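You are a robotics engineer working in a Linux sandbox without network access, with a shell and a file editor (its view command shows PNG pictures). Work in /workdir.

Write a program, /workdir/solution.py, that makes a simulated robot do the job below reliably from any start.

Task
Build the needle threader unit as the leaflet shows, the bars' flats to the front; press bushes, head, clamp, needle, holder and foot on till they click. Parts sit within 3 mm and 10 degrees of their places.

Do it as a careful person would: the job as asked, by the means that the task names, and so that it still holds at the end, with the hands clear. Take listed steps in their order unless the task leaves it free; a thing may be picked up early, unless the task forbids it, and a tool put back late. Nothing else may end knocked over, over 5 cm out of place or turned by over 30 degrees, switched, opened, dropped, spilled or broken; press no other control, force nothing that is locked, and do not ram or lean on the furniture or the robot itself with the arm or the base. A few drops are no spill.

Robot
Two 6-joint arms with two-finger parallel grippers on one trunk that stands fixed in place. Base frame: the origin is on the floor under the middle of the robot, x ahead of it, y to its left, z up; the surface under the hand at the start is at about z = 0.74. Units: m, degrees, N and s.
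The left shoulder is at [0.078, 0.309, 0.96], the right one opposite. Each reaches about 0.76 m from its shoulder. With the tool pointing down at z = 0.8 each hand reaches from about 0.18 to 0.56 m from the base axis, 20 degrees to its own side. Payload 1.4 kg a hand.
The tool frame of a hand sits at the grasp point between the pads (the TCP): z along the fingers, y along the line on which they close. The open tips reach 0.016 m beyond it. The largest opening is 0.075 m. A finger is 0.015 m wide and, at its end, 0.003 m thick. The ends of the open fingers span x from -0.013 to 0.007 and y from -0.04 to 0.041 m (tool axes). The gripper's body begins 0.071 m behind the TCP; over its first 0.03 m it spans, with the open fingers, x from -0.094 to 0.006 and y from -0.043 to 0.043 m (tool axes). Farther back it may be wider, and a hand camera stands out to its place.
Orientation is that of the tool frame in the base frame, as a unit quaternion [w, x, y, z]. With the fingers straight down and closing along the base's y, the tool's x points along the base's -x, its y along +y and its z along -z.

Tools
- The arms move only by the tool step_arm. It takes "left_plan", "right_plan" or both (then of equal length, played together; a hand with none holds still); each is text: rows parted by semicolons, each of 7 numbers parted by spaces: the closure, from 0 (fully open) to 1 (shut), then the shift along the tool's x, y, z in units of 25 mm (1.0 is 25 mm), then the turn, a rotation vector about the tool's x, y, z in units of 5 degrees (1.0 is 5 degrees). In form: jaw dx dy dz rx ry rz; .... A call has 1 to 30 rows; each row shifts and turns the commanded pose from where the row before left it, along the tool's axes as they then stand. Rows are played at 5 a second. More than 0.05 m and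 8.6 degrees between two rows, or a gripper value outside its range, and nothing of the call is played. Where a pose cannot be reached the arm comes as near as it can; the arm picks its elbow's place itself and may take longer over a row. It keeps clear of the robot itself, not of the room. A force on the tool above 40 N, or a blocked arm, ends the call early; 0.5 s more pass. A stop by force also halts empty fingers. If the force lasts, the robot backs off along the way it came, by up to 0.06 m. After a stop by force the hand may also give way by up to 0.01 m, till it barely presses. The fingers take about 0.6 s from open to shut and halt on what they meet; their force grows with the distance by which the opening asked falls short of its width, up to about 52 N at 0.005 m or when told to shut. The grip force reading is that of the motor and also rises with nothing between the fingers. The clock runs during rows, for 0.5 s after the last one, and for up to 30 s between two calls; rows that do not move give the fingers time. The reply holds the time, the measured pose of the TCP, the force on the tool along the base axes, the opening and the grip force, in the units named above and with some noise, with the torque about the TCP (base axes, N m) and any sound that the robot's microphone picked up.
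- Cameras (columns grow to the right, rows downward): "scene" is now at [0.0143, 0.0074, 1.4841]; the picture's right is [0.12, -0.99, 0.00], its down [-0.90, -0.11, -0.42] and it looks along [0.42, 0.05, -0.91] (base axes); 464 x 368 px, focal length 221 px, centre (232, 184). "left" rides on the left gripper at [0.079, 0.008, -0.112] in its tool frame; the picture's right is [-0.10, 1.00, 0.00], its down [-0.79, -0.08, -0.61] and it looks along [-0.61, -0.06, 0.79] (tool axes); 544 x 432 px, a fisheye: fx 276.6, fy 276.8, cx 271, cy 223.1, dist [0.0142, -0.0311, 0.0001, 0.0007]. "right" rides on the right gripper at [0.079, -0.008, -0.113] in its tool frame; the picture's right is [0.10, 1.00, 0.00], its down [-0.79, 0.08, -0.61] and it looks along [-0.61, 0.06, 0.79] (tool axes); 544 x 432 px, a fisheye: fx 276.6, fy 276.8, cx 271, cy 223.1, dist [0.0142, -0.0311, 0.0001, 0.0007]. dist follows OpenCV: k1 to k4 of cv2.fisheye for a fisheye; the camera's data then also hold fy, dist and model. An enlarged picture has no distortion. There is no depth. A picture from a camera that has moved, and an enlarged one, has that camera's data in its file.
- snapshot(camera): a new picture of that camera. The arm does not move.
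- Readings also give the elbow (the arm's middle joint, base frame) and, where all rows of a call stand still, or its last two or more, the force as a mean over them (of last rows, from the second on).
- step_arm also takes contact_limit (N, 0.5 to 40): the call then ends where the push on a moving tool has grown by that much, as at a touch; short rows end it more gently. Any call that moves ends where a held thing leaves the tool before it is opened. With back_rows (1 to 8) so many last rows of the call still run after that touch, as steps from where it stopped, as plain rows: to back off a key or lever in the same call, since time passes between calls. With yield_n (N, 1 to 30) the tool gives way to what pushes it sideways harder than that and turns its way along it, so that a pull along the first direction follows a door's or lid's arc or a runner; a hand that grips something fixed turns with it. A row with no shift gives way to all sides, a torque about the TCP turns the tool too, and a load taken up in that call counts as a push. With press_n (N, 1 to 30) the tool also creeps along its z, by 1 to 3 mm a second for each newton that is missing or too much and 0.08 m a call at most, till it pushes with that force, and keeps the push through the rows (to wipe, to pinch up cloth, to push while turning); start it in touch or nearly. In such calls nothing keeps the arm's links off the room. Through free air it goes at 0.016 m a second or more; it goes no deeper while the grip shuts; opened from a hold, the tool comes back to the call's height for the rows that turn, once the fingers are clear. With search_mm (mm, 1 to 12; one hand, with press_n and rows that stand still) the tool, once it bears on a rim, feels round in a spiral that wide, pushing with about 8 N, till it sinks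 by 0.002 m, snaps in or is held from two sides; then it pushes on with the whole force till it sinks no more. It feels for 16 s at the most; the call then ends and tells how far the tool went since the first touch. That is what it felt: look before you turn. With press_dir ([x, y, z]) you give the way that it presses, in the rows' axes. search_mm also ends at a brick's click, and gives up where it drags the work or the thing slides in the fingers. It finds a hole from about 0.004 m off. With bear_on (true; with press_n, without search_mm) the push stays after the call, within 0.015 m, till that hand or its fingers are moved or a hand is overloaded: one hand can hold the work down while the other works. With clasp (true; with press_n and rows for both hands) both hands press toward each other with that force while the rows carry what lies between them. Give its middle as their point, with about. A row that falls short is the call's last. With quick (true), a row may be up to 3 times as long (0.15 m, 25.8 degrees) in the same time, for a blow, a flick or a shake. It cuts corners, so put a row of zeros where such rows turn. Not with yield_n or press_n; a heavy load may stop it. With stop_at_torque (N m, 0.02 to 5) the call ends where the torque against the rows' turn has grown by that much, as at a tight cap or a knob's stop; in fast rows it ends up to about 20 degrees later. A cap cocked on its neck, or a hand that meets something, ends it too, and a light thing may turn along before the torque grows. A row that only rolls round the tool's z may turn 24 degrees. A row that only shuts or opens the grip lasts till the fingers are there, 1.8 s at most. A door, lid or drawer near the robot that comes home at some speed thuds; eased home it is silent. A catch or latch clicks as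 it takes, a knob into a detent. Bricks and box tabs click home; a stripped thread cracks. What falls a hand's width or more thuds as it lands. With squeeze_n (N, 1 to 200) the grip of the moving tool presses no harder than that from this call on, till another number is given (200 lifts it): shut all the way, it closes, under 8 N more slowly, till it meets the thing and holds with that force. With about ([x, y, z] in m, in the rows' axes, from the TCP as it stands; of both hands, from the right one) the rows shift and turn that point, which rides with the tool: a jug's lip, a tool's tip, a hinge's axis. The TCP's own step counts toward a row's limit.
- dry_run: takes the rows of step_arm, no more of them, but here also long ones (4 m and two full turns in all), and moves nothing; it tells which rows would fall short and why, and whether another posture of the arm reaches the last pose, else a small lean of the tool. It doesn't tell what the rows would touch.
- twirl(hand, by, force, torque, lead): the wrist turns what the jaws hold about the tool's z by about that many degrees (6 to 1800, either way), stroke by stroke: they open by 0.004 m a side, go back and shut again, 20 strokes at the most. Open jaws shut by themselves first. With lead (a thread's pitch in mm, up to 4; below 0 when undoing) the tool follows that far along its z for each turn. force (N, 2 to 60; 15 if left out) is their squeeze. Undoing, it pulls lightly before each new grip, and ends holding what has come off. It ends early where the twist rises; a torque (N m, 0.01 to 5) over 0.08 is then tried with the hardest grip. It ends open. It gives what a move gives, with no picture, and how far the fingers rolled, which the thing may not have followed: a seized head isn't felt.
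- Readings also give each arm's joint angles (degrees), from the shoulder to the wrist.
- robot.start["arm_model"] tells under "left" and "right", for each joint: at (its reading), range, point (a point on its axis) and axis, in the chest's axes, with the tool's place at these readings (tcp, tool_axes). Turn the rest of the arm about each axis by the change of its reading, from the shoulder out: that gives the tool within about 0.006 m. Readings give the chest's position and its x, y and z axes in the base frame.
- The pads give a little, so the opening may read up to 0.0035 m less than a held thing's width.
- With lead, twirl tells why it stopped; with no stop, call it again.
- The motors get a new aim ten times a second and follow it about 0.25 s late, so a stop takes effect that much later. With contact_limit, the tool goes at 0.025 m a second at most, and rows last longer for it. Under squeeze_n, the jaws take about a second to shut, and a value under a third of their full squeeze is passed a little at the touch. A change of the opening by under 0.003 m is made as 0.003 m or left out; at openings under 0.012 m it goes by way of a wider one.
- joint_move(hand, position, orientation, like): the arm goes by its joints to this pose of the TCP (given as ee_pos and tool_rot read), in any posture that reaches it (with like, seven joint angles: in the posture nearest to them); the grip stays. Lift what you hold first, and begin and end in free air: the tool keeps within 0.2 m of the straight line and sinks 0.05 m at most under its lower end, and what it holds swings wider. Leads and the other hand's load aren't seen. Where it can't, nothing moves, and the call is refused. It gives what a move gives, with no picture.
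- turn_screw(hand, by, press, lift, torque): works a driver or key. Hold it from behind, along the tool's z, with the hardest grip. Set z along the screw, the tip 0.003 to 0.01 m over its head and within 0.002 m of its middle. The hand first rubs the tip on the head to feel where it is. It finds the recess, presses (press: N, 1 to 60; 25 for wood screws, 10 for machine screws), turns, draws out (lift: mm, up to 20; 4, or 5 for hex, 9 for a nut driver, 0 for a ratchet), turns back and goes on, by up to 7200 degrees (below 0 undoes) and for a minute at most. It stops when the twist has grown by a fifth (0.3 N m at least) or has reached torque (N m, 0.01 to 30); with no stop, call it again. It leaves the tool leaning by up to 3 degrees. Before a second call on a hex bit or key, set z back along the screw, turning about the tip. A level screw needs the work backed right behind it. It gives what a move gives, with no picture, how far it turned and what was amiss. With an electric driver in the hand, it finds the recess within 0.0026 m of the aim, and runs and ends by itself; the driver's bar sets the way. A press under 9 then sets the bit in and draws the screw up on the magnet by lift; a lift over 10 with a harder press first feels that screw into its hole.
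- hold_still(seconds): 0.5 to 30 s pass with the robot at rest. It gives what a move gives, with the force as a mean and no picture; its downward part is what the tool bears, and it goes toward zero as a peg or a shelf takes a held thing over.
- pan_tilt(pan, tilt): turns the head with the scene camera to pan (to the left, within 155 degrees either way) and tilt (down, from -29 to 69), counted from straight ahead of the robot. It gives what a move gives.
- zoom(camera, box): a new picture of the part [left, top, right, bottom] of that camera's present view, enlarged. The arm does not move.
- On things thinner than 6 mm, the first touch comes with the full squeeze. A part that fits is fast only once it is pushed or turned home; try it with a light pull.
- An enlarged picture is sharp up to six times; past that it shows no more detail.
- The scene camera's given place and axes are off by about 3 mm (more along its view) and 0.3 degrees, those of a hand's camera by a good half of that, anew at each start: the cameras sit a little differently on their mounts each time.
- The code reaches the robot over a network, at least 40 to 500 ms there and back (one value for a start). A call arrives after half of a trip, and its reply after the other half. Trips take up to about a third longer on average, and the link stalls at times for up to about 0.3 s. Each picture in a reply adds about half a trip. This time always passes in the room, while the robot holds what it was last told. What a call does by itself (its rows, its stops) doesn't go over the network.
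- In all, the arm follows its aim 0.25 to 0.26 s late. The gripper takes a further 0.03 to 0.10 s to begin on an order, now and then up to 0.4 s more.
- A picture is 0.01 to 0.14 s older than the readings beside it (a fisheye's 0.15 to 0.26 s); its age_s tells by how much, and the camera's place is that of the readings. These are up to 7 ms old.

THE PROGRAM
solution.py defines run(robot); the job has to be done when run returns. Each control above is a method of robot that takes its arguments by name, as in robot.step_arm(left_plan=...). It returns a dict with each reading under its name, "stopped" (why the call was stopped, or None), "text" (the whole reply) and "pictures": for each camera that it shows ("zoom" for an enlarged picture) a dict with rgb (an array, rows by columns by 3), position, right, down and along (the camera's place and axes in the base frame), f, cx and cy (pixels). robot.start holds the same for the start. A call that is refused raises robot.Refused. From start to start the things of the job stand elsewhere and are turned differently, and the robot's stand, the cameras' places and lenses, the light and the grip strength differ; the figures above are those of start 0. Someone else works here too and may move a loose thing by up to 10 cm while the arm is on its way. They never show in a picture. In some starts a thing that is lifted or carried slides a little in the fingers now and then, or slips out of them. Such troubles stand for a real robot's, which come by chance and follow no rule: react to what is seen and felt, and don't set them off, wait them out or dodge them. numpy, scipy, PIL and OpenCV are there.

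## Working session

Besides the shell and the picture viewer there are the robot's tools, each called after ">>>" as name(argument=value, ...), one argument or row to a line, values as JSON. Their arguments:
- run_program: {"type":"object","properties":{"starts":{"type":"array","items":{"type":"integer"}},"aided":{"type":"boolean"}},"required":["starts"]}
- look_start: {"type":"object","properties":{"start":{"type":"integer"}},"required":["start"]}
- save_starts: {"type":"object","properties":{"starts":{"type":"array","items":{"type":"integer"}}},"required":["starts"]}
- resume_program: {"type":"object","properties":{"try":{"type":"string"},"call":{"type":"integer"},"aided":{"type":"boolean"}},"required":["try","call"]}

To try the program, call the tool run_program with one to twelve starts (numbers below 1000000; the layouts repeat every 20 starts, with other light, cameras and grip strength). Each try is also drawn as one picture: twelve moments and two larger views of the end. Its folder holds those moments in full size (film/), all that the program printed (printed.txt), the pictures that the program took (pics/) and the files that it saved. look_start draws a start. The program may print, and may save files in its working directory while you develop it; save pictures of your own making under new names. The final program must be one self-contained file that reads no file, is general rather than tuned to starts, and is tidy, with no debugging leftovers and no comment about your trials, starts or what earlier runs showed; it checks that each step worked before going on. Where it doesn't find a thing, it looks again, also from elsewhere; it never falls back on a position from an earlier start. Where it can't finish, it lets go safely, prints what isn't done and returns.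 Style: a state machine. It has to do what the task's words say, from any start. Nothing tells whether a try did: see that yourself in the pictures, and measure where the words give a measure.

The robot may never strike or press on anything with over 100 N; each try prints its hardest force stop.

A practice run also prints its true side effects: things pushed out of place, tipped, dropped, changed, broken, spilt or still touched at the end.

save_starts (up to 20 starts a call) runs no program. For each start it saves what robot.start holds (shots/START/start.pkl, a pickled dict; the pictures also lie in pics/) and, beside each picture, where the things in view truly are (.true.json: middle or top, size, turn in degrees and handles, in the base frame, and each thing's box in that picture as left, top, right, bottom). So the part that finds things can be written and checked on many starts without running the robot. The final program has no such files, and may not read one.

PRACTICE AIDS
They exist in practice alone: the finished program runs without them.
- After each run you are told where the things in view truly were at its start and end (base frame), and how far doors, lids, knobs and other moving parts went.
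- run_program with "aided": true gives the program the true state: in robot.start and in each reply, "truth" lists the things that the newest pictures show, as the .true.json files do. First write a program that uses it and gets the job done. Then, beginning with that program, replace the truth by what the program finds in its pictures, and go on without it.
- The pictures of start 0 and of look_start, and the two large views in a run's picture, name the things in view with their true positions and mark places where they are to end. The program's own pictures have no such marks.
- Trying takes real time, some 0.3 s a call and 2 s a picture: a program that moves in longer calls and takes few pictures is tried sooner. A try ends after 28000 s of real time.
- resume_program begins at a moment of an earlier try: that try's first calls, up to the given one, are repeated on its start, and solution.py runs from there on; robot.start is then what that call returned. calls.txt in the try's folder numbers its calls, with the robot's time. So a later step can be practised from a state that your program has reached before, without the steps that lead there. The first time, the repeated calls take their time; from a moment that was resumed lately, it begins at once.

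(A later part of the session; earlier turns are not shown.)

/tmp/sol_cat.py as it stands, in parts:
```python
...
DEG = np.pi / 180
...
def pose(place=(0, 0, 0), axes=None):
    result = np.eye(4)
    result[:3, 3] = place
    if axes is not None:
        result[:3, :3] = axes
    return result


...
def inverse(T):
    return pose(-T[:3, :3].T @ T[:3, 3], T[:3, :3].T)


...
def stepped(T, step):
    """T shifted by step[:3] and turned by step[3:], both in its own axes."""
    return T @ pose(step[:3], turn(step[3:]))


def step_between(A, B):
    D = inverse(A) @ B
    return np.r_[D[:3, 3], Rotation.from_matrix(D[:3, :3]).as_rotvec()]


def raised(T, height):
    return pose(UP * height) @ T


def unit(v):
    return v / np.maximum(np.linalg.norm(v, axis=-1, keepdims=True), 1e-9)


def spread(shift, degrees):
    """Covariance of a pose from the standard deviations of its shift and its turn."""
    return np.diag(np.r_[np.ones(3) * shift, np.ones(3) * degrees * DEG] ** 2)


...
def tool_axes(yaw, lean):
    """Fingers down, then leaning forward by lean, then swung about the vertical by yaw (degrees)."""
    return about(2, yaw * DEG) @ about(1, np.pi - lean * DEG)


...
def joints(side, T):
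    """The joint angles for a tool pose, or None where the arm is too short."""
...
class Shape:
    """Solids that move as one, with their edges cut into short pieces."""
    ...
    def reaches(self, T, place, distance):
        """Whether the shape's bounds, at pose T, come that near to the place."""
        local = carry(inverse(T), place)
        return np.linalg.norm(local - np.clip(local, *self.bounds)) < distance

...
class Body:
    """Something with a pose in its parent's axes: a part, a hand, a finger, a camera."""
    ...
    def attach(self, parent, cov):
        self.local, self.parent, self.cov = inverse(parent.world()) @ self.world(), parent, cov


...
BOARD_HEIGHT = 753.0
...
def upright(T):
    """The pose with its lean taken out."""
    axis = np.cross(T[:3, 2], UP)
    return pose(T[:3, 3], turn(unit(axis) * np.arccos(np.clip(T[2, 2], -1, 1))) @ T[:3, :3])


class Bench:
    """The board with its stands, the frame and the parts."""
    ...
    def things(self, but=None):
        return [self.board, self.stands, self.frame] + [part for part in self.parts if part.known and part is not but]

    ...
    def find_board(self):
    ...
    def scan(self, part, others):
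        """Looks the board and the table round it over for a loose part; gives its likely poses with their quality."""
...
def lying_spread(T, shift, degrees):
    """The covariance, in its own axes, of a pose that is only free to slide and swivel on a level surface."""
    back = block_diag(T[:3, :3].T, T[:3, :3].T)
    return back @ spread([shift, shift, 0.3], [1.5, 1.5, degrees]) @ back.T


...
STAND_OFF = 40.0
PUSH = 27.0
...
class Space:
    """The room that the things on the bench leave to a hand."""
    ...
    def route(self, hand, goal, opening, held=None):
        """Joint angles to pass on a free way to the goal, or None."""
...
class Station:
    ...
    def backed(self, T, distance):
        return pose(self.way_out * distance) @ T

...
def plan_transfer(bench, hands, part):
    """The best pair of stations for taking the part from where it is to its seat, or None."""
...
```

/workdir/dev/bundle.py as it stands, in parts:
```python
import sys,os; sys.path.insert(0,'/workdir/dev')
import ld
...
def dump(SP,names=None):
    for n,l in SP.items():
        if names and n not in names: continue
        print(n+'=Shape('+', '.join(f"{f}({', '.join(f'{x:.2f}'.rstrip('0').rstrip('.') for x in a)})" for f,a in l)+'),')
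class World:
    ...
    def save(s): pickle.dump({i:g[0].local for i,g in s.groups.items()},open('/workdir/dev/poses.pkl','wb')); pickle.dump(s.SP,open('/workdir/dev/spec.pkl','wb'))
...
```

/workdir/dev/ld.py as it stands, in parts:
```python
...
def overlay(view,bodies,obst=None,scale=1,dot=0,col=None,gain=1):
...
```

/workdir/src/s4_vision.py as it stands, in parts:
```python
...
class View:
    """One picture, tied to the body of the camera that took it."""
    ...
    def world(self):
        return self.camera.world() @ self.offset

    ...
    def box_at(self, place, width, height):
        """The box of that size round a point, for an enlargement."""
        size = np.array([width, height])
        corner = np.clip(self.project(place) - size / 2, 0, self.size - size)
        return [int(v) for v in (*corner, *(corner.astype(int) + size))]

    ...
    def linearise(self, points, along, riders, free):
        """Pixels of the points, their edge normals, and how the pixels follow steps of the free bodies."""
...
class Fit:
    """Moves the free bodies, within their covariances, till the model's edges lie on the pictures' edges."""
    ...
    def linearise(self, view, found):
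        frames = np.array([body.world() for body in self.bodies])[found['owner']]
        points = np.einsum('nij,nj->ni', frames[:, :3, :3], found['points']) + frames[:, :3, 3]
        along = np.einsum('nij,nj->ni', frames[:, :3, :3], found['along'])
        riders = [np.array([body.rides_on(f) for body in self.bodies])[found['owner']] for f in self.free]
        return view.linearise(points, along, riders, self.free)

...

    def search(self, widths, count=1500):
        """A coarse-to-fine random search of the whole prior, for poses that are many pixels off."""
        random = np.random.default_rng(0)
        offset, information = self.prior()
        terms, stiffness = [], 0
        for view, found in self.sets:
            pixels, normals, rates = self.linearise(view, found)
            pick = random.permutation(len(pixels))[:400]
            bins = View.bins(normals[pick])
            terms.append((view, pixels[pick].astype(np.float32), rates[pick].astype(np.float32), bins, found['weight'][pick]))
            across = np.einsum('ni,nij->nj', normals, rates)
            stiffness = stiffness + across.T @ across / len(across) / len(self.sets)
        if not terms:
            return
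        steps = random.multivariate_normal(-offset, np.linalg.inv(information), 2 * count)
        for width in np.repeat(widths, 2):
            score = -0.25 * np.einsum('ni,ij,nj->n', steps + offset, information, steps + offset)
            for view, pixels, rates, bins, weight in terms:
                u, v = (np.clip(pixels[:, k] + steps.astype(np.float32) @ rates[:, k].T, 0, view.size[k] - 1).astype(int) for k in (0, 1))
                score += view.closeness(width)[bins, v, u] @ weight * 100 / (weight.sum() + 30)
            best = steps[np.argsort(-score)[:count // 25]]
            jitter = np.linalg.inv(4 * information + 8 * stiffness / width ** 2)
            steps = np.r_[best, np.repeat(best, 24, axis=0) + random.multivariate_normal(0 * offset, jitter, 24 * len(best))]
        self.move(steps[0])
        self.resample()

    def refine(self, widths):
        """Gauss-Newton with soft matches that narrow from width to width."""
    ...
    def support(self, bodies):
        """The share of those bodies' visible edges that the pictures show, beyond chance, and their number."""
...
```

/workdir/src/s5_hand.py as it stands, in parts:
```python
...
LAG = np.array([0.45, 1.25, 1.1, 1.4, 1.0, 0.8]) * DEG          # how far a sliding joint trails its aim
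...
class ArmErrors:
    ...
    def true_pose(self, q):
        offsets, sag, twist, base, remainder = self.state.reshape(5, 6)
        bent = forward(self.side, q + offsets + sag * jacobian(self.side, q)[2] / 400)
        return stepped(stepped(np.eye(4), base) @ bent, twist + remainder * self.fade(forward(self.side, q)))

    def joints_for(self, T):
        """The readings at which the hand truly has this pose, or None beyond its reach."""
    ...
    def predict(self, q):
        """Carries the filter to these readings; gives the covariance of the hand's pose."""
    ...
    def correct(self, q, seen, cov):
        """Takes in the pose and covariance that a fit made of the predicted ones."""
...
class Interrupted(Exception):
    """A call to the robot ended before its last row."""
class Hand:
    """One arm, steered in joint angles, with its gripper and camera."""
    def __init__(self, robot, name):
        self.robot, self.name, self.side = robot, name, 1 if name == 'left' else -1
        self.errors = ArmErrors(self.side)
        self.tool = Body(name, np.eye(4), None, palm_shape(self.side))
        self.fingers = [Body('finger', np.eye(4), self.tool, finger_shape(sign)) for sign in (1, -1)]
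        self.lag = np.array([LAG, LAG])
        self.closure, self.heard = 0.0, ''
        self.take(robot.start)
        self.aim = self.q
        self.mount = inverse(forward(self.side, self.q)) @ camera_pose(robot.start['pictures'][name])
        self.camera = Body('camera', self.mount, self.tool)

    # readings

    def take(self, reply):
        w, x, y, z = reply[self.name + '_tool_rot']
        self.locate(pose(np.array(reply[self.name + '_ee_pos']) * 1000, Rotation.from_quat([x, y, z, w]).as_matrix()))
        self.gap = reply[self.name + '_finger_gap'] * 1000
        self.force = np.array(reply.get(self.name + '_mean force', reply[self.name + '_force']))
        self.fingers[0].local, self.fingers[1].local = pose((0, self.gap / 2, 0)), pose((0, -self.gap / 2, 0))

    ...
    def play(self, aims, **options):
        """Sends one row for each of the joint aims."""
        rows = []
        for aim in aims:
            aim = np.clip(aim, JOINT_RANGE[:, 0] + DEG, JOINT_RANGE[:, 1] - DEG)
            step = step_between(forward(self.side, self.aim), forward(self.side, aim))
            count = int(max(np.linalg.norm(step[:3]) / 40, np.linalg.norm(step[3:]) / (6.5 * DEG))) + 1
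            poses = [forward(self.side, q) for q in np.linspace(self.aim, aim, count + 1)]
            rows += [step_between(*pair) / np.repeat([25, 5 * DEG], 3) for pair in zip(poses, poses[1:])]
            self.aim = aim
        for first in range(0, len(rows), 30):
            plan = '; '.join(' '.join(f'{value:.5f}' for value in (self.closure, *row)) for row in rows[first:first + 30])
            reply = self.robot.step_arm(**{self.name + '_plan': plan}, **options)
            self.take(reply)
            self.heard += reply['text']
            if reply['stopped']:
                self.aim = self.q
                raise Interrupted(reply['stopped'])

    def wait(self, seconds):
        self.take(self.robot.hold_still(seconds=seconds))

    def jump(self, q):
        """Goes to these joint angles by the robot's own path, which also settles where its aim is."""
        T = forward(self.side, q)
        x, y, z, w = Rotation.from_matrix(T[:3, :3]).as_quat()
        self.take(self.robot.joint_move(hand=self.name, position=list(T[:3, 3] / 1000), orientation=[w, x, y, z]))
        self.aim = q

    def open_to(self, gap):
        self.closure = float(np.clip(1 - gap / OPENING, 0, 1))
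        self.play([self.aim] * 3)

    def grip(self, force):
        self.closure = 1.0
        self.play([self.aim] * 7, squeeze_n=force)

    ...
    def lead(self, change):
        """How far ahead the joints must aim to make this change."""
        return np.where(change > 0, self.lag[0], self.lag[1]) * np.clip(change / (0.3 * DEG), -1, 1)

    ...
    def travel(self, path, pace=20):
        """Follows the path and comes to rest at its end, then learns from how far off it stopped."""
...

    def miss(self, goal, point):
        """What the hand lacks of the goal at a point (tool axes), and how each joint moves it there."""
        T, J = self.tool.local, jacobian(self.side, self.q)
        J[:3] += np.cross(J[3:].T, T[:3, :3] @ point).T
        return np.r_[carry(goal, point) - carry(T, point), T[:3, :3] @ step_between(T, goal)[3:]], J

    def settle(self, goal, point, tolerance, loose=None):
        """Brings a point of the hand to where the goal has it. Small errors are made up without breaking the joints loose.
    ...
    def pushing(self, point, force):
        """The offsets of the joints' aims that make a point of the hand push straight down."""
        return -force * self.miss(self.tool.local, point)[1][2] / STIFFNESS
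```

```bash
cd /workdir && python3 - <<'E'
p='/workdir/src/s4_vision.py'; s=open(p).read()
s=s.replace('''    def search(self, widths, count=1500):''','''    def solve(self):
        """Searches as widely as the covariances call for, then refines."""
        cov = block_diag(*(body.cov for body in self.free))
        blur = max([0] + [np.sqrt(np.percentile(np.einsum('nij,jk,nik->n', rates, cov, rates), 80))
                          for rates in (self.linearise(view, found)[2] for view, found in self.sets)])
        if blur > 2:
            self.search([width for width in (24, 12, 6) if width < 0.9 * blur] + [3])
        self.refine([3, 2, 1.5, 1, 1])

    def search(self, widths, count=1500):''')
open(p,'w').write(s)

p='/workdir/src/s5_hand.py'; s=open(p).read()
s=s.replace('''        self.lag = np.array([LAG, LAG])
''','''        self.screens = self.fingers + [Body('palm', np.eye(4), self.tool, Shape(self.tool.shape.solids[0]))]
        self.rest = joints(self.side, pose((250, 520 * self.side, 1000), tool_axes(45 * self.side, 10)))
        self.lag = np.array([LAG, LAG])
''')
s=s.replace('''        self.camera = Body('camera', self.mount, self.tool)
''','''        self.camera = Body('camera', self.mount, self.tool)
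        self.lens = View(robot.start['pictures'][name], self.camera)
''')
s=s.replace('''    # calls
''','''    def calibrate(self):
        """Finds how the camera sits on its mount from the outlines of the fingers."""
        self.camera.cov = spread([1.5, 1.5, 3], 0.17)
        for gap in (45, 14):
            self.open_to(gap)
            self.wait(0.5)
            fit = Fit([self.view([172, 160, 372, 360])], self.fingers, self.fingers, [self.camera])
            fit.solve()
            self.camera.cov = fit.cov + spread(0.1, 0.01)

    # calls
''')
s=s.replace('''    def miss(self, goal, point):''','''    def slide(self, goal, pace=5, **options):
        """Goes to the goal in a straight line."""
        start = self.tool.local
        step = step_between(start, goal)
        count = int(max(np.linalg.norm(step[:3]), 200 * np.linalg.norm(step[3:])) / pace) + 2
        path = [self.errors.joints_for(stepped(start, step * share)) for share in np.linspace(0, 1, count + 1)]
        if any(q is None for q in path):
            raise Interrupted('out of reach')
        leads = self.lead(np.diff(path, axis=0) * count)
        aims = [path[0] + 0.8 * leads[0], *(path[1:] + leads)]
        self.play(aims + [aims[-1], aims[-1], path[-1] + 0.3 * leads[-1]], **options)

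    def miss(self, goal, point):''')
open(p,'w').write(s)
E
cat > src/s8_job.py <<'E'


# ---------------------------------------------------------------- the job

class Job:
    """The state machine. Each state is a method that gives the next one."""

    def __init__(self, robot):
        self.robot, self.bench = robot, Bench(robot)
        self.hands = [Hand(robot, 'left'), Hand(robot, 'right')]
        self.hand = self.part = self.pick = self.place = None
        self.tries = 0

    def run(self, state=None):
        state = state or self.survey
        while state:
            state = state()

    # seeing

    def held(self, hand):
        return next((part for part in self.bench.parts if part.parent is hand.tool), None)

    def look(self, hand, place=None, size=130, free=(), but=None):
        """Corrects the hand's pose, and those of the free parts, by a picture: a whole one, or one enlarged round a place."""
        view = hand.view(None if place is None else hand.lens.box_at(place, size, size))
        hand.tool.cov = hand.errors.predict(hand.q)
        bodies = self.bench.things(but)
        if place is not None:
            bodies = [body for body in bodies if body.shape.reaches(body.world(), place, 200)]
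        fit = Fit([view], bodies, bodies + hand.screens, [hand.tool, *free])
        fit.solve()
        hand.errors.correct(hand.q, hand.tool.local, fit.cov[:6, :6])
        for k, part in enumerate(free, 1):
            part.cov = fit.cov[6 * k:6 * k + 6, 6 * k:6 * k + 6]
        return fit

    # moving

    def go(self, hand, goal):
        held = self.held(hand)
        path = Space(self.bench, held).route(hand, goal, hand.gap, held)
        if path is None:
            raise Interrupted('no free way')
        hand.travel(path)

    def park(self, hand):
        if np.abs(hand.q - hand.rest).max() > 10 * DEG:
            self.go(hand, hand.errors.true_pose(hand.rest))

    # states

    def survey(self):
        for hand in self.hands:
            hand.jump(hand.rest)
        if not self.bench.find_board():
            return self.finish
        for hand in self.hands:
            hand.calibrate()
            for y, height, yaw in ((110, 240, -20), (170, 200, 10)):
                x = min(self.bench.board.local[0, 3] - 70, 380)
                self.go(hand, pose((x, self.bench.board.local[1, 3] + y * hand.side, BOARD_HEIGHT + height), tool_axes(yaw * hand.side, 15)))
                self.look(hand)
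            self.park(hand)
        return self.choose

    def choose(self):
        self.part, self.tries = next((part for part in self.bench.parts if not part.done), None), 0
        if self.part is None:
            return self.finish
        return self.plan if self.part.known else self.search

    def search(self):
        for hand in self.hands:
            self.park(hand)
        loose = [part for part in self.bench.parts if part.shape is self.part.shape and not part.done]
        for part in loose:
            part.known = False
        for part, (quality, place) in zip(loose, self.bench.scan(self.part, [])):
            part.parent, part.local, part.known = None, place, True
            part.cov = lying_spread(place, 3, 8)
        return self.plan if self.part.known else self.finish

    def plan(self):
        stations = plan_transfer(self.bench, self.hands, self.part)
        if stations is None:
            return self.finish
        self.pick, self.place = stations
        self.hand = self.pick.hand
        return self.approach

    def approach(self):
        hand, part = self.hand, self.part
        self.park(self.hands[hand is self.hands[0]])
        hand.open_to(self.pick.opening)
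        self.go(hand, self.pick.backed(part.world() @ self.pick.grip, STAND_OFF))
        self.look(hand, but=part if part.parent is None else None)
        self.see_part()
        return self.grasp

    def see_part(self):
        part = self.part
        if part.parent is None:
            part.cov = part.cov + lying_spread(part.local, 0.5, 2)
        fit = self.look(self.hand, carry(part.world(), part.grip), 150, [part] if part.parent is None else [])
        if part.parent is None and part.local[2, 2] > 0.95:
            part.local = upright(part.local)
        return fit

    def grasp(self):
        hand, part = self.hand, self.part
        point = carry(inverse(self.pick.grip), part.grip)
        hand.slide(self.pick.backed(part.world() @ self.pick.grip, 14))
        self.see_part()
        hand.slide(part.world() @ self.pick.grip, 3)
        self.see_part()
        hand.settle(part.world() @ self.pick.grip, point, 0.6)
        hand.grip(200 if part.press else 20)
        part.cov = spread([0.15, 0.15, 0.05], 0.5) if part.parent else part.cov + lying_spread(part.local, 0.7, 2)
        self.look(hand, carry(part.world(), part.grip), 150, [part])
        part.attach(hand.tool, part.cov + spread(0.2, 0.5))
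        return self.lift

    def lift(self):
        self.hand.slide(raised(self.hand.tool.local, self.part.lift), 4)
        return self.carry

    def target(self, height):
        """The tool's pose that holds the part so high over its seat."""
        return raised(self.place.tool @ inverse(self.pick.grip), height) @ inverse(self.part.local)

    def see_fit(self):
        part = self.part
        part.cov = part.cov + spread(0.1, 0.3)
        return self.look(self.hand, part.world()[:3, 3], 130, [part])

    def carry(self):
        hand, part = self.hand, self.part
        self.go(hand, self.target(part.entry - part.seat[2, 3] + 14))
        part.cov = part.cov + spread([0.3, 0.3, 1], 2)
        self.look(hand, free=[part])
        self.see_fit()
        return self.align

    def align(self):
        hand, part = self.hand, self.part
        for turn_number in range(5):
            goal, point = self.target(part.entry - part.seat[2, 3]), part.local[:3, 3]
            way = unit(hand.miss(goal, point)[1][:3, 1])
            goal = pose(-4 * way) @ goal
            if turn_number == 0:
                hand.slide(goal, 3)
            else:
                before = hand.tool.local
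                if hand.settle(goal, point, 0.35, 1.5) and np.linalg.norm(carry(before, point) - carry(hand.tool.local, point)) < 0.8:
                    break
            self.see_fit()
        return self.engage

    def depth(self):
        """How far the part is over its seat."""
        return carry(inverse(self.bench.frame.world()), self.part.world()[:3, 3])[2] - self.part.seat[2, 3]

    def engage(self):
        hand, part = self.hand, self.part
        aim, start = hand.aim.copy(), hand.q[1]
        for extra in np.arange(0.2, 2.6, 0.35):
            aim[1] = start + hand.lag[0, 1] + extra * DEG
            hand.play([aim] * 2)
            if self.depth() < part.entry - part.seat[2, 3] - 3:
                return self.insert
        self.see_fit()
        self.tries += 1
        if self.tries > 3:
            return self.finish
        hand.slide(self.target(part.entry - part.seat[2, 3] + 10), 3)
        self.see_fit()
        return self.align

    def insert(self):
        hand, part = self.hand, self.part
        while self.depth() > 0.8:
            before = self.depth()
            hand.slide(self.target(max(before - 15, -1)), 3)
            if before - self.depth() < 1:
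                break
        self.see_fit()
        return self.press if part.press else self.release

    def press(self):
        hand, part = self.hand, self.part
        base = hand.q
        for force in np.linspace(PUSH / 5, PUSH, 5):
            if 'click' in hand.heard:
                break
            hand.play([base + hand.pushing(part.local[:3, 3], force)] * 3)
        hand.play([(hand.aim + base) / 2, base, base])
        self.see_fit()
        return self.release

    def release(self):
        hand, part = self.hand, self.part
        hand.open_to(self.place.opening)
        part.attach(self.bench.frame, spread([0.3, 0.3, 2], [1, 1, 4]))
        part.local = inverse(self.bench.frame.world()) @ self.place.tool @ inverse(self.pick.grip)
        hand.slide(self.place.backed(hand.tool.local, STAND_OFF))
        return self.check

    def check(self):
        part = self.part
        self.look(self.hand, carry(part.world(), part.grip), 150, [part])
        part.done, self.hand.heard = True, ''
        return self.choose

    def finish(self):
        missing = [part.name for part in self.bench.parts if not part.done]
        print('Not done: ' + ', '.join(missing) if missing else 'The unit is built.')


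def run(robot):
    Job(robot).run()
E
cat > dev/harness.py <<'E'
import sys,os,traceback,copy
sys.path.insert(0,'/workdir/dev')
import ld
from ld import *
class Spy:
    def __init__(s,robot,n=0): s.r=robot; s.n=n; s.t=robot.start['time']; s.start=robot.start; s.Refused=robot.Refused; s.truth={}
    def __getattr__(s,name):
        f=getattr(s.r,name)
        def call(**k):
            s.n+=1; r=f(**k); s.t=r.get('time',s.t)
            tx=r.get('text','')
            extra=[l for l in tx.split('\n') if not l.startswith(('time','left_','right_','chest','head pan'))] if name in('step_arm','hold_still','joint_move') else []
            ex=' | '.join(extra).strip()
            if r.get('stopped') or any(w in tx.lower() for w in ('click','thud','sound','heard','slip','left the')): log('   !!',name,r.get('stopped'),ex[:300])
            RAW.write(f'{s.n} {name} {str(k)[-160:]}\n   {ex[:300]}\n')
            return r
        return call
class P(pickle.Pickler):
    def persistent_id(s,o): return 'robot' if isinstance(o,Spy) else None
class U(pickle.Unpickler):
    def persistent_load(s,i): return SPY
    def find_class(s,m,n): return getattr(ld,n) if m=='ld' else super().find_class(m,n)
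def log(*a): print(f'{SPY.n:4d} {SPY.t:6.1f}',*a,file=OUT,flush=True)
def deg(s): return np.asarray(s)/np.repeat([1,DEG],3)
def main(robot,resume=None,stop=None,verbose=True,patch=None):
    global SPY,OUT,RAW
    OUT=open('log.txt','w'); RAW=open('raw.txt','w'); SPY=Spy(robot); os.makedirs('ov',exist_ok=True); os.makedirs('ck',exist_ok=True)
    open('cat.py','w').write(ld.SRC)
    solve=Fit.solve
    def solve2(f):
        t0=time.time(); pre=[(b.local,b.cov) for b in f.free]; solve(f)
        v=f.views[0]; inn=[(b.name[:9],deg(step_between(p,b.local)).round(1).tolist()) for b,(p,c) in zip(f.free,pre)]
        sig=np.sqrt(np.diag(pre[0][1]))[:3].round(1).tolist()
        job=JOB[0]; sp=''
        if job.part is not None and job.part in f.bodies: sp='part %.2f/%d'%f.support([job.part])
        log('   fit','W' if v.dist is not None else 'Z','all %.2f/%d'%f.support(f.bodies),sp,'sig',sig,*[f'{n} {x}' for n,x in inn])
        Image.fromarray(overlay(v,f.bodies,f.obstacles,dot=0.7)).save(f'ov/{SPY.n:04d}.jpg',quality=88)
    Fit.solve=solve2
    for nm in ('settle',):
        def wrap(nm,old):
            def f(h,goal,point,*a,**k):
                e0=h.miss(goal,point)[0]; t0=SPY.t; r=old(h,goal,point,*a,**k); log('   '+nm,r,e0[:3],'->',deg(h.miss(goal,point)[0]),f'{SPY.t-t0:.0f}s'); return r
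            return f
        setattr(Hand,nm,wrap(nm,getattr(Hand,nm)))
    osl=Hand.slide
    def sl(h,goal,*a,**k):
        d=np.linalg.norm(goal[:3,3]-h.tool.local[:3,3]); osl(h,goal,*a,**k); log('   slide %.0f'%d,'miss',deg(h.miss(goal,np.zeros(3))[0]),'F',h.force,'gap %.1f'%h.gap)
    Hand.slide=sl
    if resume:
        job,state,n=U(open(resume,'rb')).load(); SPY.n=n
    else: job,state=Job(SPY),'survey'
    JOB[:]=[job]
    class Stop(BaseException): pass
    names=[n for n in Job.__dict__ if n in STATES]
    for nm in names:
        def wrap(nm,old):
            def f(j):
                if nm in CHECK: P(open(f'ck/{SPY.n:04d}_{nm}_{(j.part.name if j.part else "").replace(" ","_")}.pkl','wb')).dump((j,nm,SPY.n))
                if stop and stop(j,nm): raise Stop()
                info=''
                if nm=='approach':
                    g=lambda T:(round(np.degrees(np.arctan2(-T[0,1],T[1,1]))),round(np.degrees(np.arccos(-T[2,2]))))
                    info=f'{j.hand.name} {g(j.pick.tool)} {g(j.place.tool)} at {j.part.world()[:3,3].round()}'
                elif nm in('lift','carry','align','engage','insert','press','release','check'):
                    W=inverse(j.bench.frame.world())@j.part.world()
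                    info=f'gap {j.hand.gap:.1f} off {W[:3,3]-j.part.seat[:3,3]} tilt {W[:2,2]/DEG} yaw {np.degrees(np.arctan2(W[1,0],W[0,0])):.1f}'
                    if nm in('lift','align'): info+=f' hold {deg(step_between(inverse(j.pick.grip),j.part.local))}'
                log(nm.upper(),j.part.name if j.part else '',info)
                return old(j)
            f.__name__=nm
            return f
        setattr(Job,nm,wrap(nm,getattr(Job,nm)))
    if patch: patch(job)
    try: job.run(getattr(job,state))
    except Stop: log('stopped by harness')
    except Exception: log(traceback.format_exc()); print(traceback.format_exc()[-600:])
JOB=[]
STATES='survey choose search plan approach grasp lift carry align engage insert press release check recover finish give_up set_down'.split()
CHECK=('choose','plan','carry','align','press','search','recover')
E
cat > solution.py <<'E'
import sys; sys.path.insert(0,'/workdir/dev')
import harness
def run(robot):
    harness.main(robot, stop=lambda j,s: s=='choose' and j.part is not None and j.part.name=='front bush')
E
export OMP_NUM_THREADS=1; python3 -c "
import sys; sys.path.insert(0,'dev'); import harness"
```

```text
(no output)
```

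>>> run_program(
  starts=[0],
)

```text
start 0: the program ran to its end; ended at 317 s after 154 calls; force stops 0; side effects: none; picture: runs/017_start0/film.png
truly, at the start (base frame, m): threader shaft middle [0.42, 0.14, 0.812], turned -90.0 degrees; needle bar middle [0.421, -0.13, 0.818], turned -90.0 degrees; presser bar middle [0.421, -0.195, 0.835], turned -90.0 degrees; oil ring middle [0.35, -0.13, 0.764], turned -90.0 degrees; presser spring middle [0.35, -0.195, 0.778], turned -90.0 degrees; presser collar middle [0.35, -0.26, 0.765], turned -90.0 degrees; return spring middle [0.42, 0.205, 0.772], turned -90.0 degrees; threader lever middle [0.35, 0.155, 0.766], turned -90.0 degrees; stop collar middle [0.35, 0.23, 0.765], turned -90.0 degrees; bronze bush middle [0.452, -0.088, 0.761], turned 123.0 degrees; bronze bush middle [0.453, 0.095, 0.761], turned -6.0 degrees; threader head middle [0.294, 0.136, 0.767], turned -90.0 degrees; needle clamp middle [0.29, -0.136, 0.77], turned -90.0 degrees; foot holder middle [0.288, -0.195, 0.771], turned -90.0 degrees; zigzag foot middle [0.285, -0.26, 0.765], turned -90.0 degrees; head frame middle [0.35, 0.005, 0.818], turned -90.0 degrees
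truly, at the end (base frame, m): threader shaft middle [0.42, 0.14, 0.812], turned -90.0 degrees; needle bar middle [0.421, -0.13, 0.818], turned -90.0 degrees; presser bar middle [0.421, -0.195, 0.835], turned -90.0 degrees; oil ring middle [0.35, -0.13, 0.764], turned -90.0 degrees; presser spring middle [0.35, -0.195, 0.778], turned -90.0 degrees; presser collar middle [0.35, -0.26, 0.765], turned -90.0 degrees; return spring middle [0.42, 0.205, 0.772], turned -90.0 degrees; threader lever middle [0.35, 0.155, 0.766], turned -90.0 degrees; stop collar middle [0.35, 0.23, 0.765], turned -90.0 degrees; bronze bush middle [0.367, -0.007, 0.849], turned 137.0 degrees; bronze bush middle [0.348, -0.007, 0.849], turned 8.0 degrees; threader head middle [0.294, 0.136, 0.767], turned -90.0 degrees; needle clamp middle [0.29, -0.136, 0.77], turned -90.0 degrees; machine needle middle [0.23, -0.13, 0.772], turned -90.0 degrees; foot holder middle [0.288, -0.195, 0.771], turned -90.0 degrees; zigzag foot middle [0.285, -0.26, 0.765], turned -90.0 degrees
```

```bash
cd /workdir && cat runs/017_start0/log.txt | cut -c1-230; tail -5 runs/017_start0/raw.txt
```

```text
   0    0.0 SURVEY  
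   8    6.9    fit Z all 0.32/439  sig [1.5, 1.5, 3.0] camera [-0.1, -0.5, -3.5, 0.1, -0.1, -0.2]
  11    9.8    fit Z all 0.35/560  sig [0.2, 0.2, 0.2] camera [-0.2, -0.0, 0.5, 0.1, 0.1, 0.0]
  13   15.8    fit W all 0.53/2174  sig [13.4, 12.7, 12.2] left [-0.4, 0.8, 0.3, -0.0, -0.2, -0.1]
  15   18.9    fit W all 0.56/2112  sig [2.6, 2.7, 1.6] left [0.6, -0.5, -0.6, 0.2, -0.2, 0.3]
  19   27.1    fit Z all 0.33/439  sig [1.5, 1.5, 3.0] camera [-0.9, -1.0, -1.1, 0.3, 0.0, 0.1]
  22   29.9    fit Z all 0.34/516  sig [0.2, 0.2, 0.1] camera [0.0, 0.1, 0.2, 0.0, -0.0, 0.0]
  24   36.0    fit W all 0.53/2318  sig [13.4, 12.7, 12.2] right [-2.1, 4.6, -2.0, 1.6, -2.0, -0.2]
  26   39.5    fit W all 0.55/2097  sig [2.6, 2.7, 1.6] right [0.6, -1.0, -0.8, -0.8, -0.5, -0.1]
  27   45.1 CHOOSE  
  27   45.1 SEARCH rear bush 
  35   46.2 PLAN rear bush 
  35   46.2 APPROACH rear bush right (30, 12) (45, 12) at [452. -88. 753.]
  39   61.1    fit W all 0.58/2129  sig [3.6, 3.8, 3.6] right [1.8, -1.1, 0.6, 0.1, -0.0, 0.2]
  40   61.1    fit Z all 0.64/756 part 0.73/153 sig [0.2, 0.2, 0.2] right [-0.1, -0.0, 0.4, -0.0, 0.2, -0.0] rear bush [-0.1, -0.3, -0.1, -0.1, 0.2, -0.6]
  40   61.1 GRASP rear bush 
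  41   64.6    slide 26 miss [-1.09  0.08 -1.96 -0.15  0.4   0.08] F [-1.7 -1.   0.3] gap 29.9
  42   64.6    fit Z all 0.64/719 part 0.70/175 sig [0.5, 0.5, 0.5] right [-0.1, -1.2, 0.3, 0.0, 0.1, 0.1] rear bush [0.1, -0.0, -0.1, -0.2, 0.2, 0.4]
  43   67.8    slide 15 miss [-2.14  0.5  -2.74 -0.17  0.66  0.18] F [-0.7 -1.7 -0.8] gap 29.9
  44   67.8    fit Z all 0.64/683 part 0.73/182 sig [0.4, 0.4, 0.4] right [0.3, -0.0, 0.0, 0.0, -0.0, 0.1] rear bush [0.2, 0.1, -0.2, -0.0, 0.2, 1.5]
  51  125.2    settle True [-2.04  1.16 -2.48] -> [-0.07  0.4  -0.18  0.16  0.08  0.25] 57s
  53  127.4    fit Z all 0.64/646 part 0.71/155 sig [0.3, 0.3, 0.4] right [-0.2, 0.6, 0.1, 0.1, 0.0, -0.0] rear bush [0.3, -0.3, -0.1, -0.2, 0.1, -0.1]
  53  127.4 LIFT rear bush gap 14.7 off [ 85.11 -81.47 -87.28] tilt [0.13 0.18] yaw 1.6 hold [0.32 0.3  0.22 0.05 0.2  0.22]
  54  130.4    slide 18 miss [ 2.25  2.05  8.47  0.52 -1.01  0.04] F [ 2.4  2.4 -1.9] gap 14.7
  54  130.4 CARRY rear bush gap 14.7 off [ 82.39 -83.77 -77.76] tilt [1.14 0.71] yaw 1.6
  56  135.6    fit W all 0.51/2204 part 0.41/93 sig [1.3, 1.3, 1.2] right [1.1, -0.0, 0.5, 0.1, 0.0, 0.0] rear bush [0.1, -0.0, -0.3, -0.1, 0.6, -0.1]
  57  135.6    fit Z all 0.52/1312 part 0.71/182 sig [0.2, 0.2, 0.2] right [-0.0, -0.1, 0.5, -0.1, -0.0, -0.0] rear bush [0.0, 0.0, 0.2, 0.0, -0.6, -0.2]
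  57  135.6 ALIGN rear bush gap 14.7 off [-2.64 -0.67 15.15] tilt [0.9  0.47] yaw 14.8 hold [ 0.4   0.33  0.08 -0.01  0.26 -0.04]
  58  138.4    slide 4 miss [ 0.49 -0.5   2.37  0.09 -0.28 -0.24] F [0.8 0.1 0.4] gap 14.7
  59  138.4    fit Z all 0.52/1274 part 0.78/179 sig [0.3, 0.3, 0.3] right [0.3, 0.5, -0.2, -0.1, -0.0, -0.1] rear bush [0.0, 0.0, -0.0, -0.0, -0.0, 0.2]
  67  168.0    settle True [ 1.19 -0.25  2.58] -> [ 0.19 -0.08  0.51 -0.2  -0.12 -0.1 ] 30s
  68  168.0    fit Z all 0.52/1247 part 0.76/180 sig [0.2, 0.2, 0.2] right [-0.3, 0.8, 0.2, -0.1, -0.0, -0.1] rear bush [0.0, -0.0, 0.0, -0.0, -0.0, -0.1]
  71  173.9    settle True [ 0.57 -0.21  0.56] -> [ 0.09  0.14  0.3  -0.22 -0.08 -0.12] 6s
  71  173.9 ENGAGE rear bush gap 14.7 off [ 0.67  0.55 12.57] tilt [ 0.09 -0.22] yaw 15.1
  78  180.9 INSERT rear bush gap 14.7 off [-0.47 -0.7   0.99] tilt [0.93 0.74] yaw 15.1
  79  182.9    slide 2 miss [ 0.11 -0.29 -2.39 -0.23 -0.08 -0.12] F [0.9 1.3 2.2] gap 14.7
  80  182.9    fit Z all 0.52/1274 part 0.79/161 sig [0.3, 0.3, 0.3] right [0.1, -0.2, -0.2, 0.1, 0.0, -0.0] rear bush [-0.0, -0.0, 0.0, 0.0, 0.0, 0.0]
  80  182.9 PRESS rear bush gap 14.7 off [-0.1  -0.22  1.54] tilt [ 0.04 -0.02] yaw 15.1
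  85  189.4    !! step_arm None right joints allow a turn about the tool's z of: [120.0, -120.0] | heard: snap
  87  191.0    fit Z all 0.54/1275 part 0.76/161 sig [0.2, 0.2, 0.2] right [-0.1, -0.4, 0.1, 0.0, -0.0, 0.1] rear bush [-0.0, -0.0, 0.0, -0.0, 0.0, -0.0]
  87  191.0 RELEASE rear bush gap 14.7 off [-0.22 -0.16  0.15] tilt [0.04 0.04] yaw 15.0
  89  196.1    slide 40 miss [ 0.53  1.13  3.15  0.43 -0.45  0.04] F [ 1.2  1.1 -1.1] gap 29.7
  89  196.1 CHECK rear bush gap 29.7 off [0. 0. 0.] tilt [-0.  0.] yaw 15.0
  90  196.1    fit Z all 0.59/1560 part 0.83/143 sig [0.6, 0.6, 0.6] right [0.2, 0.3, 0.3, -0.0, 0.1, -0.0] rear bush [-0.1, -0.0, 0.2, 0.1, -0.1, 0.3]
  90  196.1 CHOOSE rear bush 
  90  196.1 PLAN front bush 
  90  196.1 APPROACH front bush left (-30, 16) (-15, 16) at [453.  95. 753.]
  96  216.2    fit W all 0.52/2268  sig [4.0, 3.8, 3.5] left [-0.6, -1.2, -0.6, -0.0, -0.2, -0.1]
  97  216.2    fit Z all 0.79/779 part 0.71/149 sig [0.2, 0.2, 0.2] left [-0.2, -0.0, 0.3, 0.1, 0.1, 0.0] front bus [0.0, 0.0, -0.0, 0.3, 0.4, 1.1]
  97  216.2 GRASP front bush 
  98  219.7    slide 28 miss [-0.4   1.14 -1.29  0.37  0.25  0.17] F [-3.  -0.4 -0.2] gap 29.9
  99  219.7    fit Z all 0.66/648 part 0.71/166 sig [0.5, 0.5, 0.5] left [-0.2, -0.8, 0.6, 0.0, 0.1, 0.1] front bus [0.1, 0.0, -0.1, 0.1, 0.2, -1.7]
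 100  222.9    slide 15 miss [-0.24  1.06 -1.83  0.09  0.5  -0.06] F [-0.3 -0.2  1.1] gap 29.9
 101  222.9    fit Z all 0.69/628 part 0.72/177 sig [0.4, 0.4, 0.4] left [0.0, 0.2, -0.1, -0.1, -0.0, -0.0] front bus [0.0, -0.2, -0.1, -0.1, 0.3, 0.9]
 106  247.0    settle True [-0.28  0.63 -2.23] -> [-0.08 -0.17  0.12  0.25  0.41  0.54] 24s
 108  249.2    fit Z all 0.69/606 part 0.71/151 sig [0.2, 0.2, 0.3] left [0.2, 0.2, 0.1, -0.0, 0.0, 0.1] front bus [0.6, 0.5, -0.0, 1.0, -0.4, 0.4]
 108  249.2 LIFT front bush gap 14.7 off [105.32 102.59 -87.03] tilt [-0.38 -1.05] yaw 0.9 hold [ 0.47  0.13 -0.26  1.21 -0.    0.9 ]
 109  252.1    slide 18 miss [ 3.61 -2.17  7.54 -0.79 -1.18  0.08] F [ 1.  -0.3 -1.1] gap 14.7
 109  252.1 CARRY front bush gap 14.7 off [101.15 105.14 -76.59] tilt [ 0.8  -1.83] yaw 0.8
 111  259.0    fit W all 0.57/2640 part 0.51/90 sig [1.8, 1.4, 1.3] left [-0.5, 1.7, 0.6, -0.1, 0.0, 0.0] front bus [0.0, 0.0, -0.4, 1.4, 0.9, 0.3]
 112  259.0    fit Z all 0.60/956 part 0.76/176 sig [0.2, 0.2, 0.2] left [0.2, -0.4, 0.1, -0.1, 0.0, 0.0] front bus [-0.0, -0.1, 0.3, -1.3, -0.9, 0.8]
 112  259.0 ALIGN front bush gap 14.7 off [-0.62  0.65 22.98] tilt [ 0.23 -0.03] yaw 15.7 hold [ 0.47  0.05 -0.36  1.29  0.01  1.95]
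 113  262.1    slide 10 miss [-0.37  0.19 -1.01  0.18  0.03 -0.33] F [-1.1  0.3  0.5] gap 14.7
 114  262.1    fit Z all 0.60/981 part 0.77/173 sig [0.3, 0.3, 0.3] left [0.0, -0.0, 0.1, -0.1, -0.1, -0.1] front bus [-0.0, -0.1, -0.0, -0.1, 0.1, 0.1]
 119  270.5    settle True [-0.47  0.36 -1.05] -> [-0.1  -0.16  0.14  0.06  0.13 -0.56] 8s
 120  270.5    fit Z all 0.61/987 part 0.76/175 sig [0.2, 0.2, 0.2] left [-0.1, -0.1, 0.1, 0.0, 0.0, -0.0] front bus [-0.0, 0.0, 0.0, -0.1, 0.0, 0.1]
 122  273.2    settle True [ 0.2  -0.18 -0.26] -> [-0.29 -0.03 -0.02  0.28  0.05 -0.68] 3s
 122  273.2 ENGAGE front bush gap 14.7 off [ 0.98 -0.71 12.89] tilt [-0.05  0.28] yaw 15.7
 130  280.3    fit Z all 0.64/951 part 0.78/152 sig [0.3, 0.3, 0.3] left [-0.0, 0.0, -0.4, 0.0, -0.1, -0.0] front bus [-0.0, 0.0, 0.0, 0.0, -0.0, -0.0]
 131  283.0    slide 11 miss [ 2.16 -2.1   5.27 -0.77 -0.83  0.13] F [ 0.6 -1.2 -0.3] gap 14.7
 132  283.0    fit Z all 0.60/988 part 0.79/172 sig [0.3, 0.3, 0.3] left [0.3, 0.7, 1.1, -0.2, 0.1, -0.0] front bus [-0.0, 0.0, 0.0, -0.1, 0.0, 0.0]
 132  283.0 ALIGN front bush gap 14.7 off [-2.67  3.23 12.83] tilt [ 0.9 -0.9] yaw 15.1 hold [ 0.38  0.05 -0.29  1.06  0.09  2.2 ]
 133  285.4    slide 5 miss [ 0.62 -0.62  2.37 -0.18 -0.21  0.01] F [ 1.  -1.7  0.7] gap 14.7
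 134  285.4    fit Z all 0.62/977 part 0.80/172 sig [0.3, 0.3, 0.3] left [-0.3, 0.3, -0.1, 0.0, 0.0, 0.0] front bus [-0.0, 0.0, 0.0, -0.0, 0.0, -0.1]
 137  296.2    settle True [ 0.43 -0.79  1.89] -> [ 0.02 -0.39  0.91 -0.03 -0.13  0.17] 11s
 138  296.2    fit Z all 0.60/986 part 0.77/172 sig [0.2, 0.2, 0.2] left [-0.0, 0.1, 0.1, -0.1, -0.0, -0.0] front bus [-0.0, -0.0, -0.0, -0.0, 0.0, 0.1]
 138  296.2    settle True [ 0.21 -0.2   0.75] -> [ 0.21 -0.2   0.75  0.03 -0.13  0.01] 0s
 138  296.2 ENGAGE front bush gap 14.7 off [ 0.48 -0.54 12.12] tilt [0.13 0.03] yaw 15.0
 141  299.6 INSERT front bush gap 14.7 off [-1.08  0.3   5.95] tilt [ 0.72 -0.72] yaw 14.9
 142  301.9    slide 7 miss [-0.37 -0.44 -2.15 -0.13 -0.11 -0.04] F [ 1.8 -1.5  2.6] gap 14.7
 143  303.7    slide 2 miss [ 0.03 -0.14 -1.85 -0.16 -0.22  0.07] F [-0.4  0.1  4.1] gap 14.7
 144  303.7    fit Z all 0.66/980 part 0.81/152 sig [0.3, 0.3, 0.3] left [0.1, -0.1, -0.4, 0.0, -0.1, 0.0] front bus [-0.0, 0.0, 0.0, 0.0, -0.0, 0.1]
 144  303.7 PRESS front bush gap 14.7 off [-0.28  0.06  1.57] tilt [ 0.13 -0.06] yaw 15.0
 149  310.1    !! step_arm None left joints allow a turn about the tool's z of: [150.0, -90.0] | heard: snap
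 151  311.6    fit Z all 0.65/973 part 0.77/149 sig [0.2, 0.2, 0.2] left [-0.0, -0.4, 0.2, 0.0, -0.0, 0.0] front bus [-0.0, 0.0, 0.0, 0.0, -0.0, -0.1]
 151  311.6 RELEASE front bush gap 14.7 off [-0.61  0.26  0.59] tilt [ 0.17 -0.16] yaw 14.9
 153  316.6    slide 40 miss [ 2.72 -1.46  4.31 -0.7  -0.94  0.05] F [ 1.4 -0.8 -0.7] gap 29.7
 153  316.6 CHECK front bush gap 29.7 off [ 0. -0. -0.] tilt [0. 0.] yaw 15.0
 154  316.6    fit Z all 0.64/1336 part 0.74/134 sig [0.6, 0.6, 0.6] left [0.1, -0.0, 0.8, 0.0, 0.1, -0.0] front bus [-0.0, 0.0, 0.1, 0.0, -0.2, -0.2]
 154  316.6 stopped by harness
   left joints allow a turn about the tool's z of: [150.0, -90.0]
153 step_arm 000 0.00000 0.00000 0.00000 0.00000 0.00000; 0.60000 0.00000 0.00000 0.00000 0.00000 0.00000 0.00000; 0.60000 0.15077 0.06094 0.37774 -0.00062 0.21573 0.09479'}
   left joints allow a turn about the tool's z of: [150.0, -90.0]
154 zoom {'camera': 'left', 'box': [197, 93, 347, 243]}
   
```

```bash
cd /workdir && python3 - <<'E'
p='/workdir/src/s5_hand.py'; s=open(p).read()
s=s.replace("            self.heard += reply['text']\n","")
s=s.replace('''        self.gap = reply[self.name + '_finger_gap'] * 1000
''','''        self.gap = reply[self.name + '_finger_gap'] * 1000
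        self.heard += ''.join(re.findall('heard:.*', reply.get('text', '')))
''')
open(p,'w').write(s)
p='/workdir/src/s1_geometry.py'; s=open(p).read()
s='import re\n\n'+s
open(p,'w').write(s)
p='/workdir/src/s8_job.py'; s=open(p).read()
s=s.replace("if 'click' in hand.heard:","if re.search('click|snap', hand.heard):")
s=s.replace('''        self.hand.slide(raised(self.hand.tool.local, self.part.lift), 4)
''','''        goal = raised(self.hand.tool.local, self.part.lift + 8)
        self.hand.slide(goal, 4)
''')
open(p,'w').write(s)
p='/workdir/dev/harness.py'; s=open(p).read()
s=s.replace('''    if resume:
''','''    opl=Hand.play; DATA=open('plays.pkl','wb')
    def pl(h,aims,**k):
        a0,q0,t0=h.aim.copy(),h.q.copy(),SPY.t
        try: opl(h,aims,**k)
        finally: pickle.dump(dict(side=h.side,a0=a0,q0=q0,aims=np.array(aims),q=h.q.copy(),t0=t0,t=SPY.t,state=NOW[0],by=sys._getframe(1).f_code.co_name,F=h.force,n=SPY.n),DATA); DATA.flush()
    Hand.play=pl
    if resume:
''')
s=s.replace("                info=''\n","                info=''; NOW[0]=nm\n")
s=s.replace("JOB=[]\n","JOB=[]; NOW=['']\n")
open(p,'w').write(s)
E
ls runs/017_start0/ck; cat > solution.py <<'E'
import sys; sys.path.insert(0,'/workdir/dev')
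import harness
def run(robot):
    harness.main(robot, resume='/workdir/runs/017_start0/ck/0154_choose_front_bush.pkl')
E
```

```text
0027_choose_.pkl
0027_search_rear_bush.pkl
0035_plan_rear_bush.pkl
0054_carry_rear_bush.pkl
0057_align_rear_bush.pkl
0080_press_rear_bush.pkl
0090_choose_rear_bush.pkl
0090_plan_front_bush.pkl
0109_carry_front_bush.pkl
0112_align_front_bush.pkl
0132_align_front_bush.pkl
0144_press_front_bush.pkl
0154_choose_front_bush.pkl
```

>>> resume_program(
  try="017_start0",
  call=154,
)

```text
start 0: the program ran to its end; ended at 327 s after 3 calls; force stops 0; side effects: none; picture: runs/018_start0/film.png
truly, at the start (base frame, m): threader shaft middle [0.42, 0.14, 0.812], turned -90.0 degrees; needle bar middle [0.421, -0.13, 0.818], turned -90.0 degrees; presser bar middle [0.421, -0.195, 0.835], turned -90.0 degrees; oil ring middle [0.35, -0.13, 0.764], turned -90.0 degrees; presser spring middle [0.35, -0.195, 0.778], turned -90.0 degrees; presser collar middle [0.35, -0.26, 0.765], turned -90.0 degrees; return spring middle [0.42, 0.205, 0.772], turned -90.0 degrees; threader lever middle [0.35, 0.155, 0.766], turned -90.0 degrees; stop collar middle [0.35, 0.23, 0.765], turned -90.0 degrees; bronze bush middle [0.452, -0.088, 0.761], turned 123.0 degrees; bronze bush middle [0.453, 0.095, 0.761], turned -6.0 degrees; threader head middle [0.294, 0.136, 0.767], turned -90.0 degrees; needle clamp middle [0.29, -0.136, 0.77], turned -90.0 degrees; foot holder middle [0.288, -0.195, 0.771], turned -90.0 degrees; zigzag foot middle [0.285, -0.26, 0.765], turned -90.0 degrees; head frame middle [0.35, 0.005, 0.818], turned -90.0 degrees
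truly, at the end (base frame, m): threader shaft middle [0.42, 0.14, 0.812], turned -90.0 degrees; needle bar middle [0.421, -0.13, 0.818], turned -90.0 degrees; presser bar middle [0.421, -0.195, 0.835], turned -90.0 degrees; oil ring middle [0.35, -0.13, 0.764], turned -90.0 degrees; presser spring middle [0.35, -0.195, 0.778], turned -90.0 degrees; presser collar middle [0.35, -0.26, 0.765], turned -90.0 degrees; return spring middle [0.42, 0.205, 0.772], turned -90.0 degrees; threader lever middle [0.35, 0.155, 0.766], turned -90.0 degrees; stop collar middle [0.35, 0.23, 0.765], turned -90.0 degrees; bronze bush middle [0.367, -0.007, 0.849], turned 137.0 degrees; bronze bush middle [0.348, -0.007, 0.849], turned 8.0 degrees; threader head middle [0.294, 0.136, 0.767], turned -90.0 degrees; needle clamp middle [0.29, -0.136, 0.77], turned -90.0 degrees; foot holder middle [0.288, -0.195, 0.771], turned -90.0 degrees; zigzag foot middle [0.285, -0.26, 0.765], turned -90.0 degrees
ceback (most recent call last):
  File "/workdir/dev/harness.py", line 80, in main
    try: job.run(getattr(job,state))
         ~~~~~~~^^^^^^^^^^^^^^^^^^^^
  File "/tmp/sol_cat.py", line 1201, in run
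    state = state()
  File "/workdir/dev/harness.py", line 75, in f
    return old(j)
  File "/tmp/sol_cat.py", line 1280, in approach
    self.go(hand, self.pick.backed(part.world() @ self.pick.grip, STAND_OFF))
    ~~~~~~~^^^^^^^^^^^^^^^^^^^^^^^^^^^^^^^^^^^^^^^^^^^^^^^^^^^^^^^^^^^^^^^^^^
  File "/tmp/sol_cat.py", line 1228, in go
    raise Interrupted('no free way')
ld.Interrupted: no free way
```

```bash
cd /workdir && head -5 runs/018_start0/log.txt; wc -l src/*; cat > dev/ck.py <<'E'
import sys; sys.path.insert(0,'/workdir/dev')
import ld, harness
from ld import *
def load(path):
    harness.SPY=None
    return harness.U(open(path,'rb')).load()[0]
def worst(sp,h,T,op,held=None):
    pieces=[('f',f.shape,T@pose((0,s*op/2,0))) for f,s in zip(h.fingers,(1,-1))]+[('palm',h.tool.shape,T)]+([('held',held.shape,T@held.local)] if held else [])
    return min((round(float(bd.shape.gap(s,bk@pl,40))-(5 if n=='palm' else 0),1),n,bd.name) for n,s,pl in pieces for bd,bk in zip(sp.bodies,sp.frames))
E
cat > /tmp/t4.py <<'E'
import sys; sys.path.insert(0,'/workdir/dev')
from ck import *
import glob
j=load(glob.glob('runs/018_start0/ck/*plan*')[0])
pick,place=plan_transfer(j.bench,j.hands,j.part); h=pick.hand; sp=Space(j.bench)
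G=pick.backed(pick.tool,40); print(h.name,G,h.tool.local,worst(sp,h,G,21),worst(sp,h,h.tool.local,21))
last=h.errors.joints_for(G)
for q in np.linspace(h.q,last,16): T=h.errors.true_pose(q); print(T[:3,3],worst(sp,h,T,21))
E
python3 /tmp/t4.py
```

```text
 154  316.7 CHOOSE front bush 
 154  316.7 PLAN presser bar 
 154  316.7 APPROACH presser bar right (32, 25) (32, 25) at [ 420. -195.  753.]
 157  327.4 Traceback (most recent call last):
  File "/workdir/dev/harness.py", line 80, in main
  119 src/s1_geometry.py
  180 src/s2_shapes.py
   86 src/s3_model.py
  247 src/s4_vision.py
  250 src/s5_hand.py
  172 src/s6_bench.py
  130 src/s7_plan.py
  222 src/s8_job.py
 1406 total
right [[  -0.77   -0.53    0.36  403.95]
 [  -0.48    0.85    0.22 -205.37]
 [  -0.42    0.     -0.91  895.87]
 [   0.      0.      0.      1.  ]] [[  -0.7     0.71    0.12  241.26]
 [   0.69    0.71   -0.17 -523.17]
 [  -0.2    -0.04   -0.98 1004.38]
 [   0.      0.      0.      1.  ]] (7.0, 'f', 'presser bar') (35.0, 'palm', 'clamp')
[ 241.26 -523.17 1004.38] (35.0, 'palm', 'clamp')
[ 262.21 -512.49  996.86] (35.0, 'palm', 'clamp')
[ 282.4  -499.82  989.36] (35.0, 'palm', 'clamp')
[ 301.66 -485.22  981.88] (35.0, 'palm', 'clamp')
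[ 319.78 -468.78  974.42] (35.0, 'palm', 'clamp')
[ 336.61 -450.6   967.  ] (35.0, 'palm', 'clamp')
[ 351.98 -430.8   959.61] (35.0, 'palm', 'clamp')
[ 365.72 -409.5   952.26] (35.0, 'palm', 'clamp')
[ 377.72 -386.87  944.97] (35.0, 'palm', 'clamp')
[ 387.83 -363.04  937.73] (35.0, 'palm', 'clamp')
[ 395.94 -338.21  930.56] (35.0, 'palm', 'clamp')
[ 401.97 -312.53  923.45] (35.0, 'palm', 'clamp')
[ 405.84 -286.22  916.43] (35.0, 'palm', 'clamp')
[ 407.48 -259.45  909.48] (35.0, 'palm', 'clamp')
[ 406.86 -232.43  902.62] (9.5, 'f', 'presser bar')
[ 403.95 -205.37  895.87] (7.0, 'f', 'presser bar')
```

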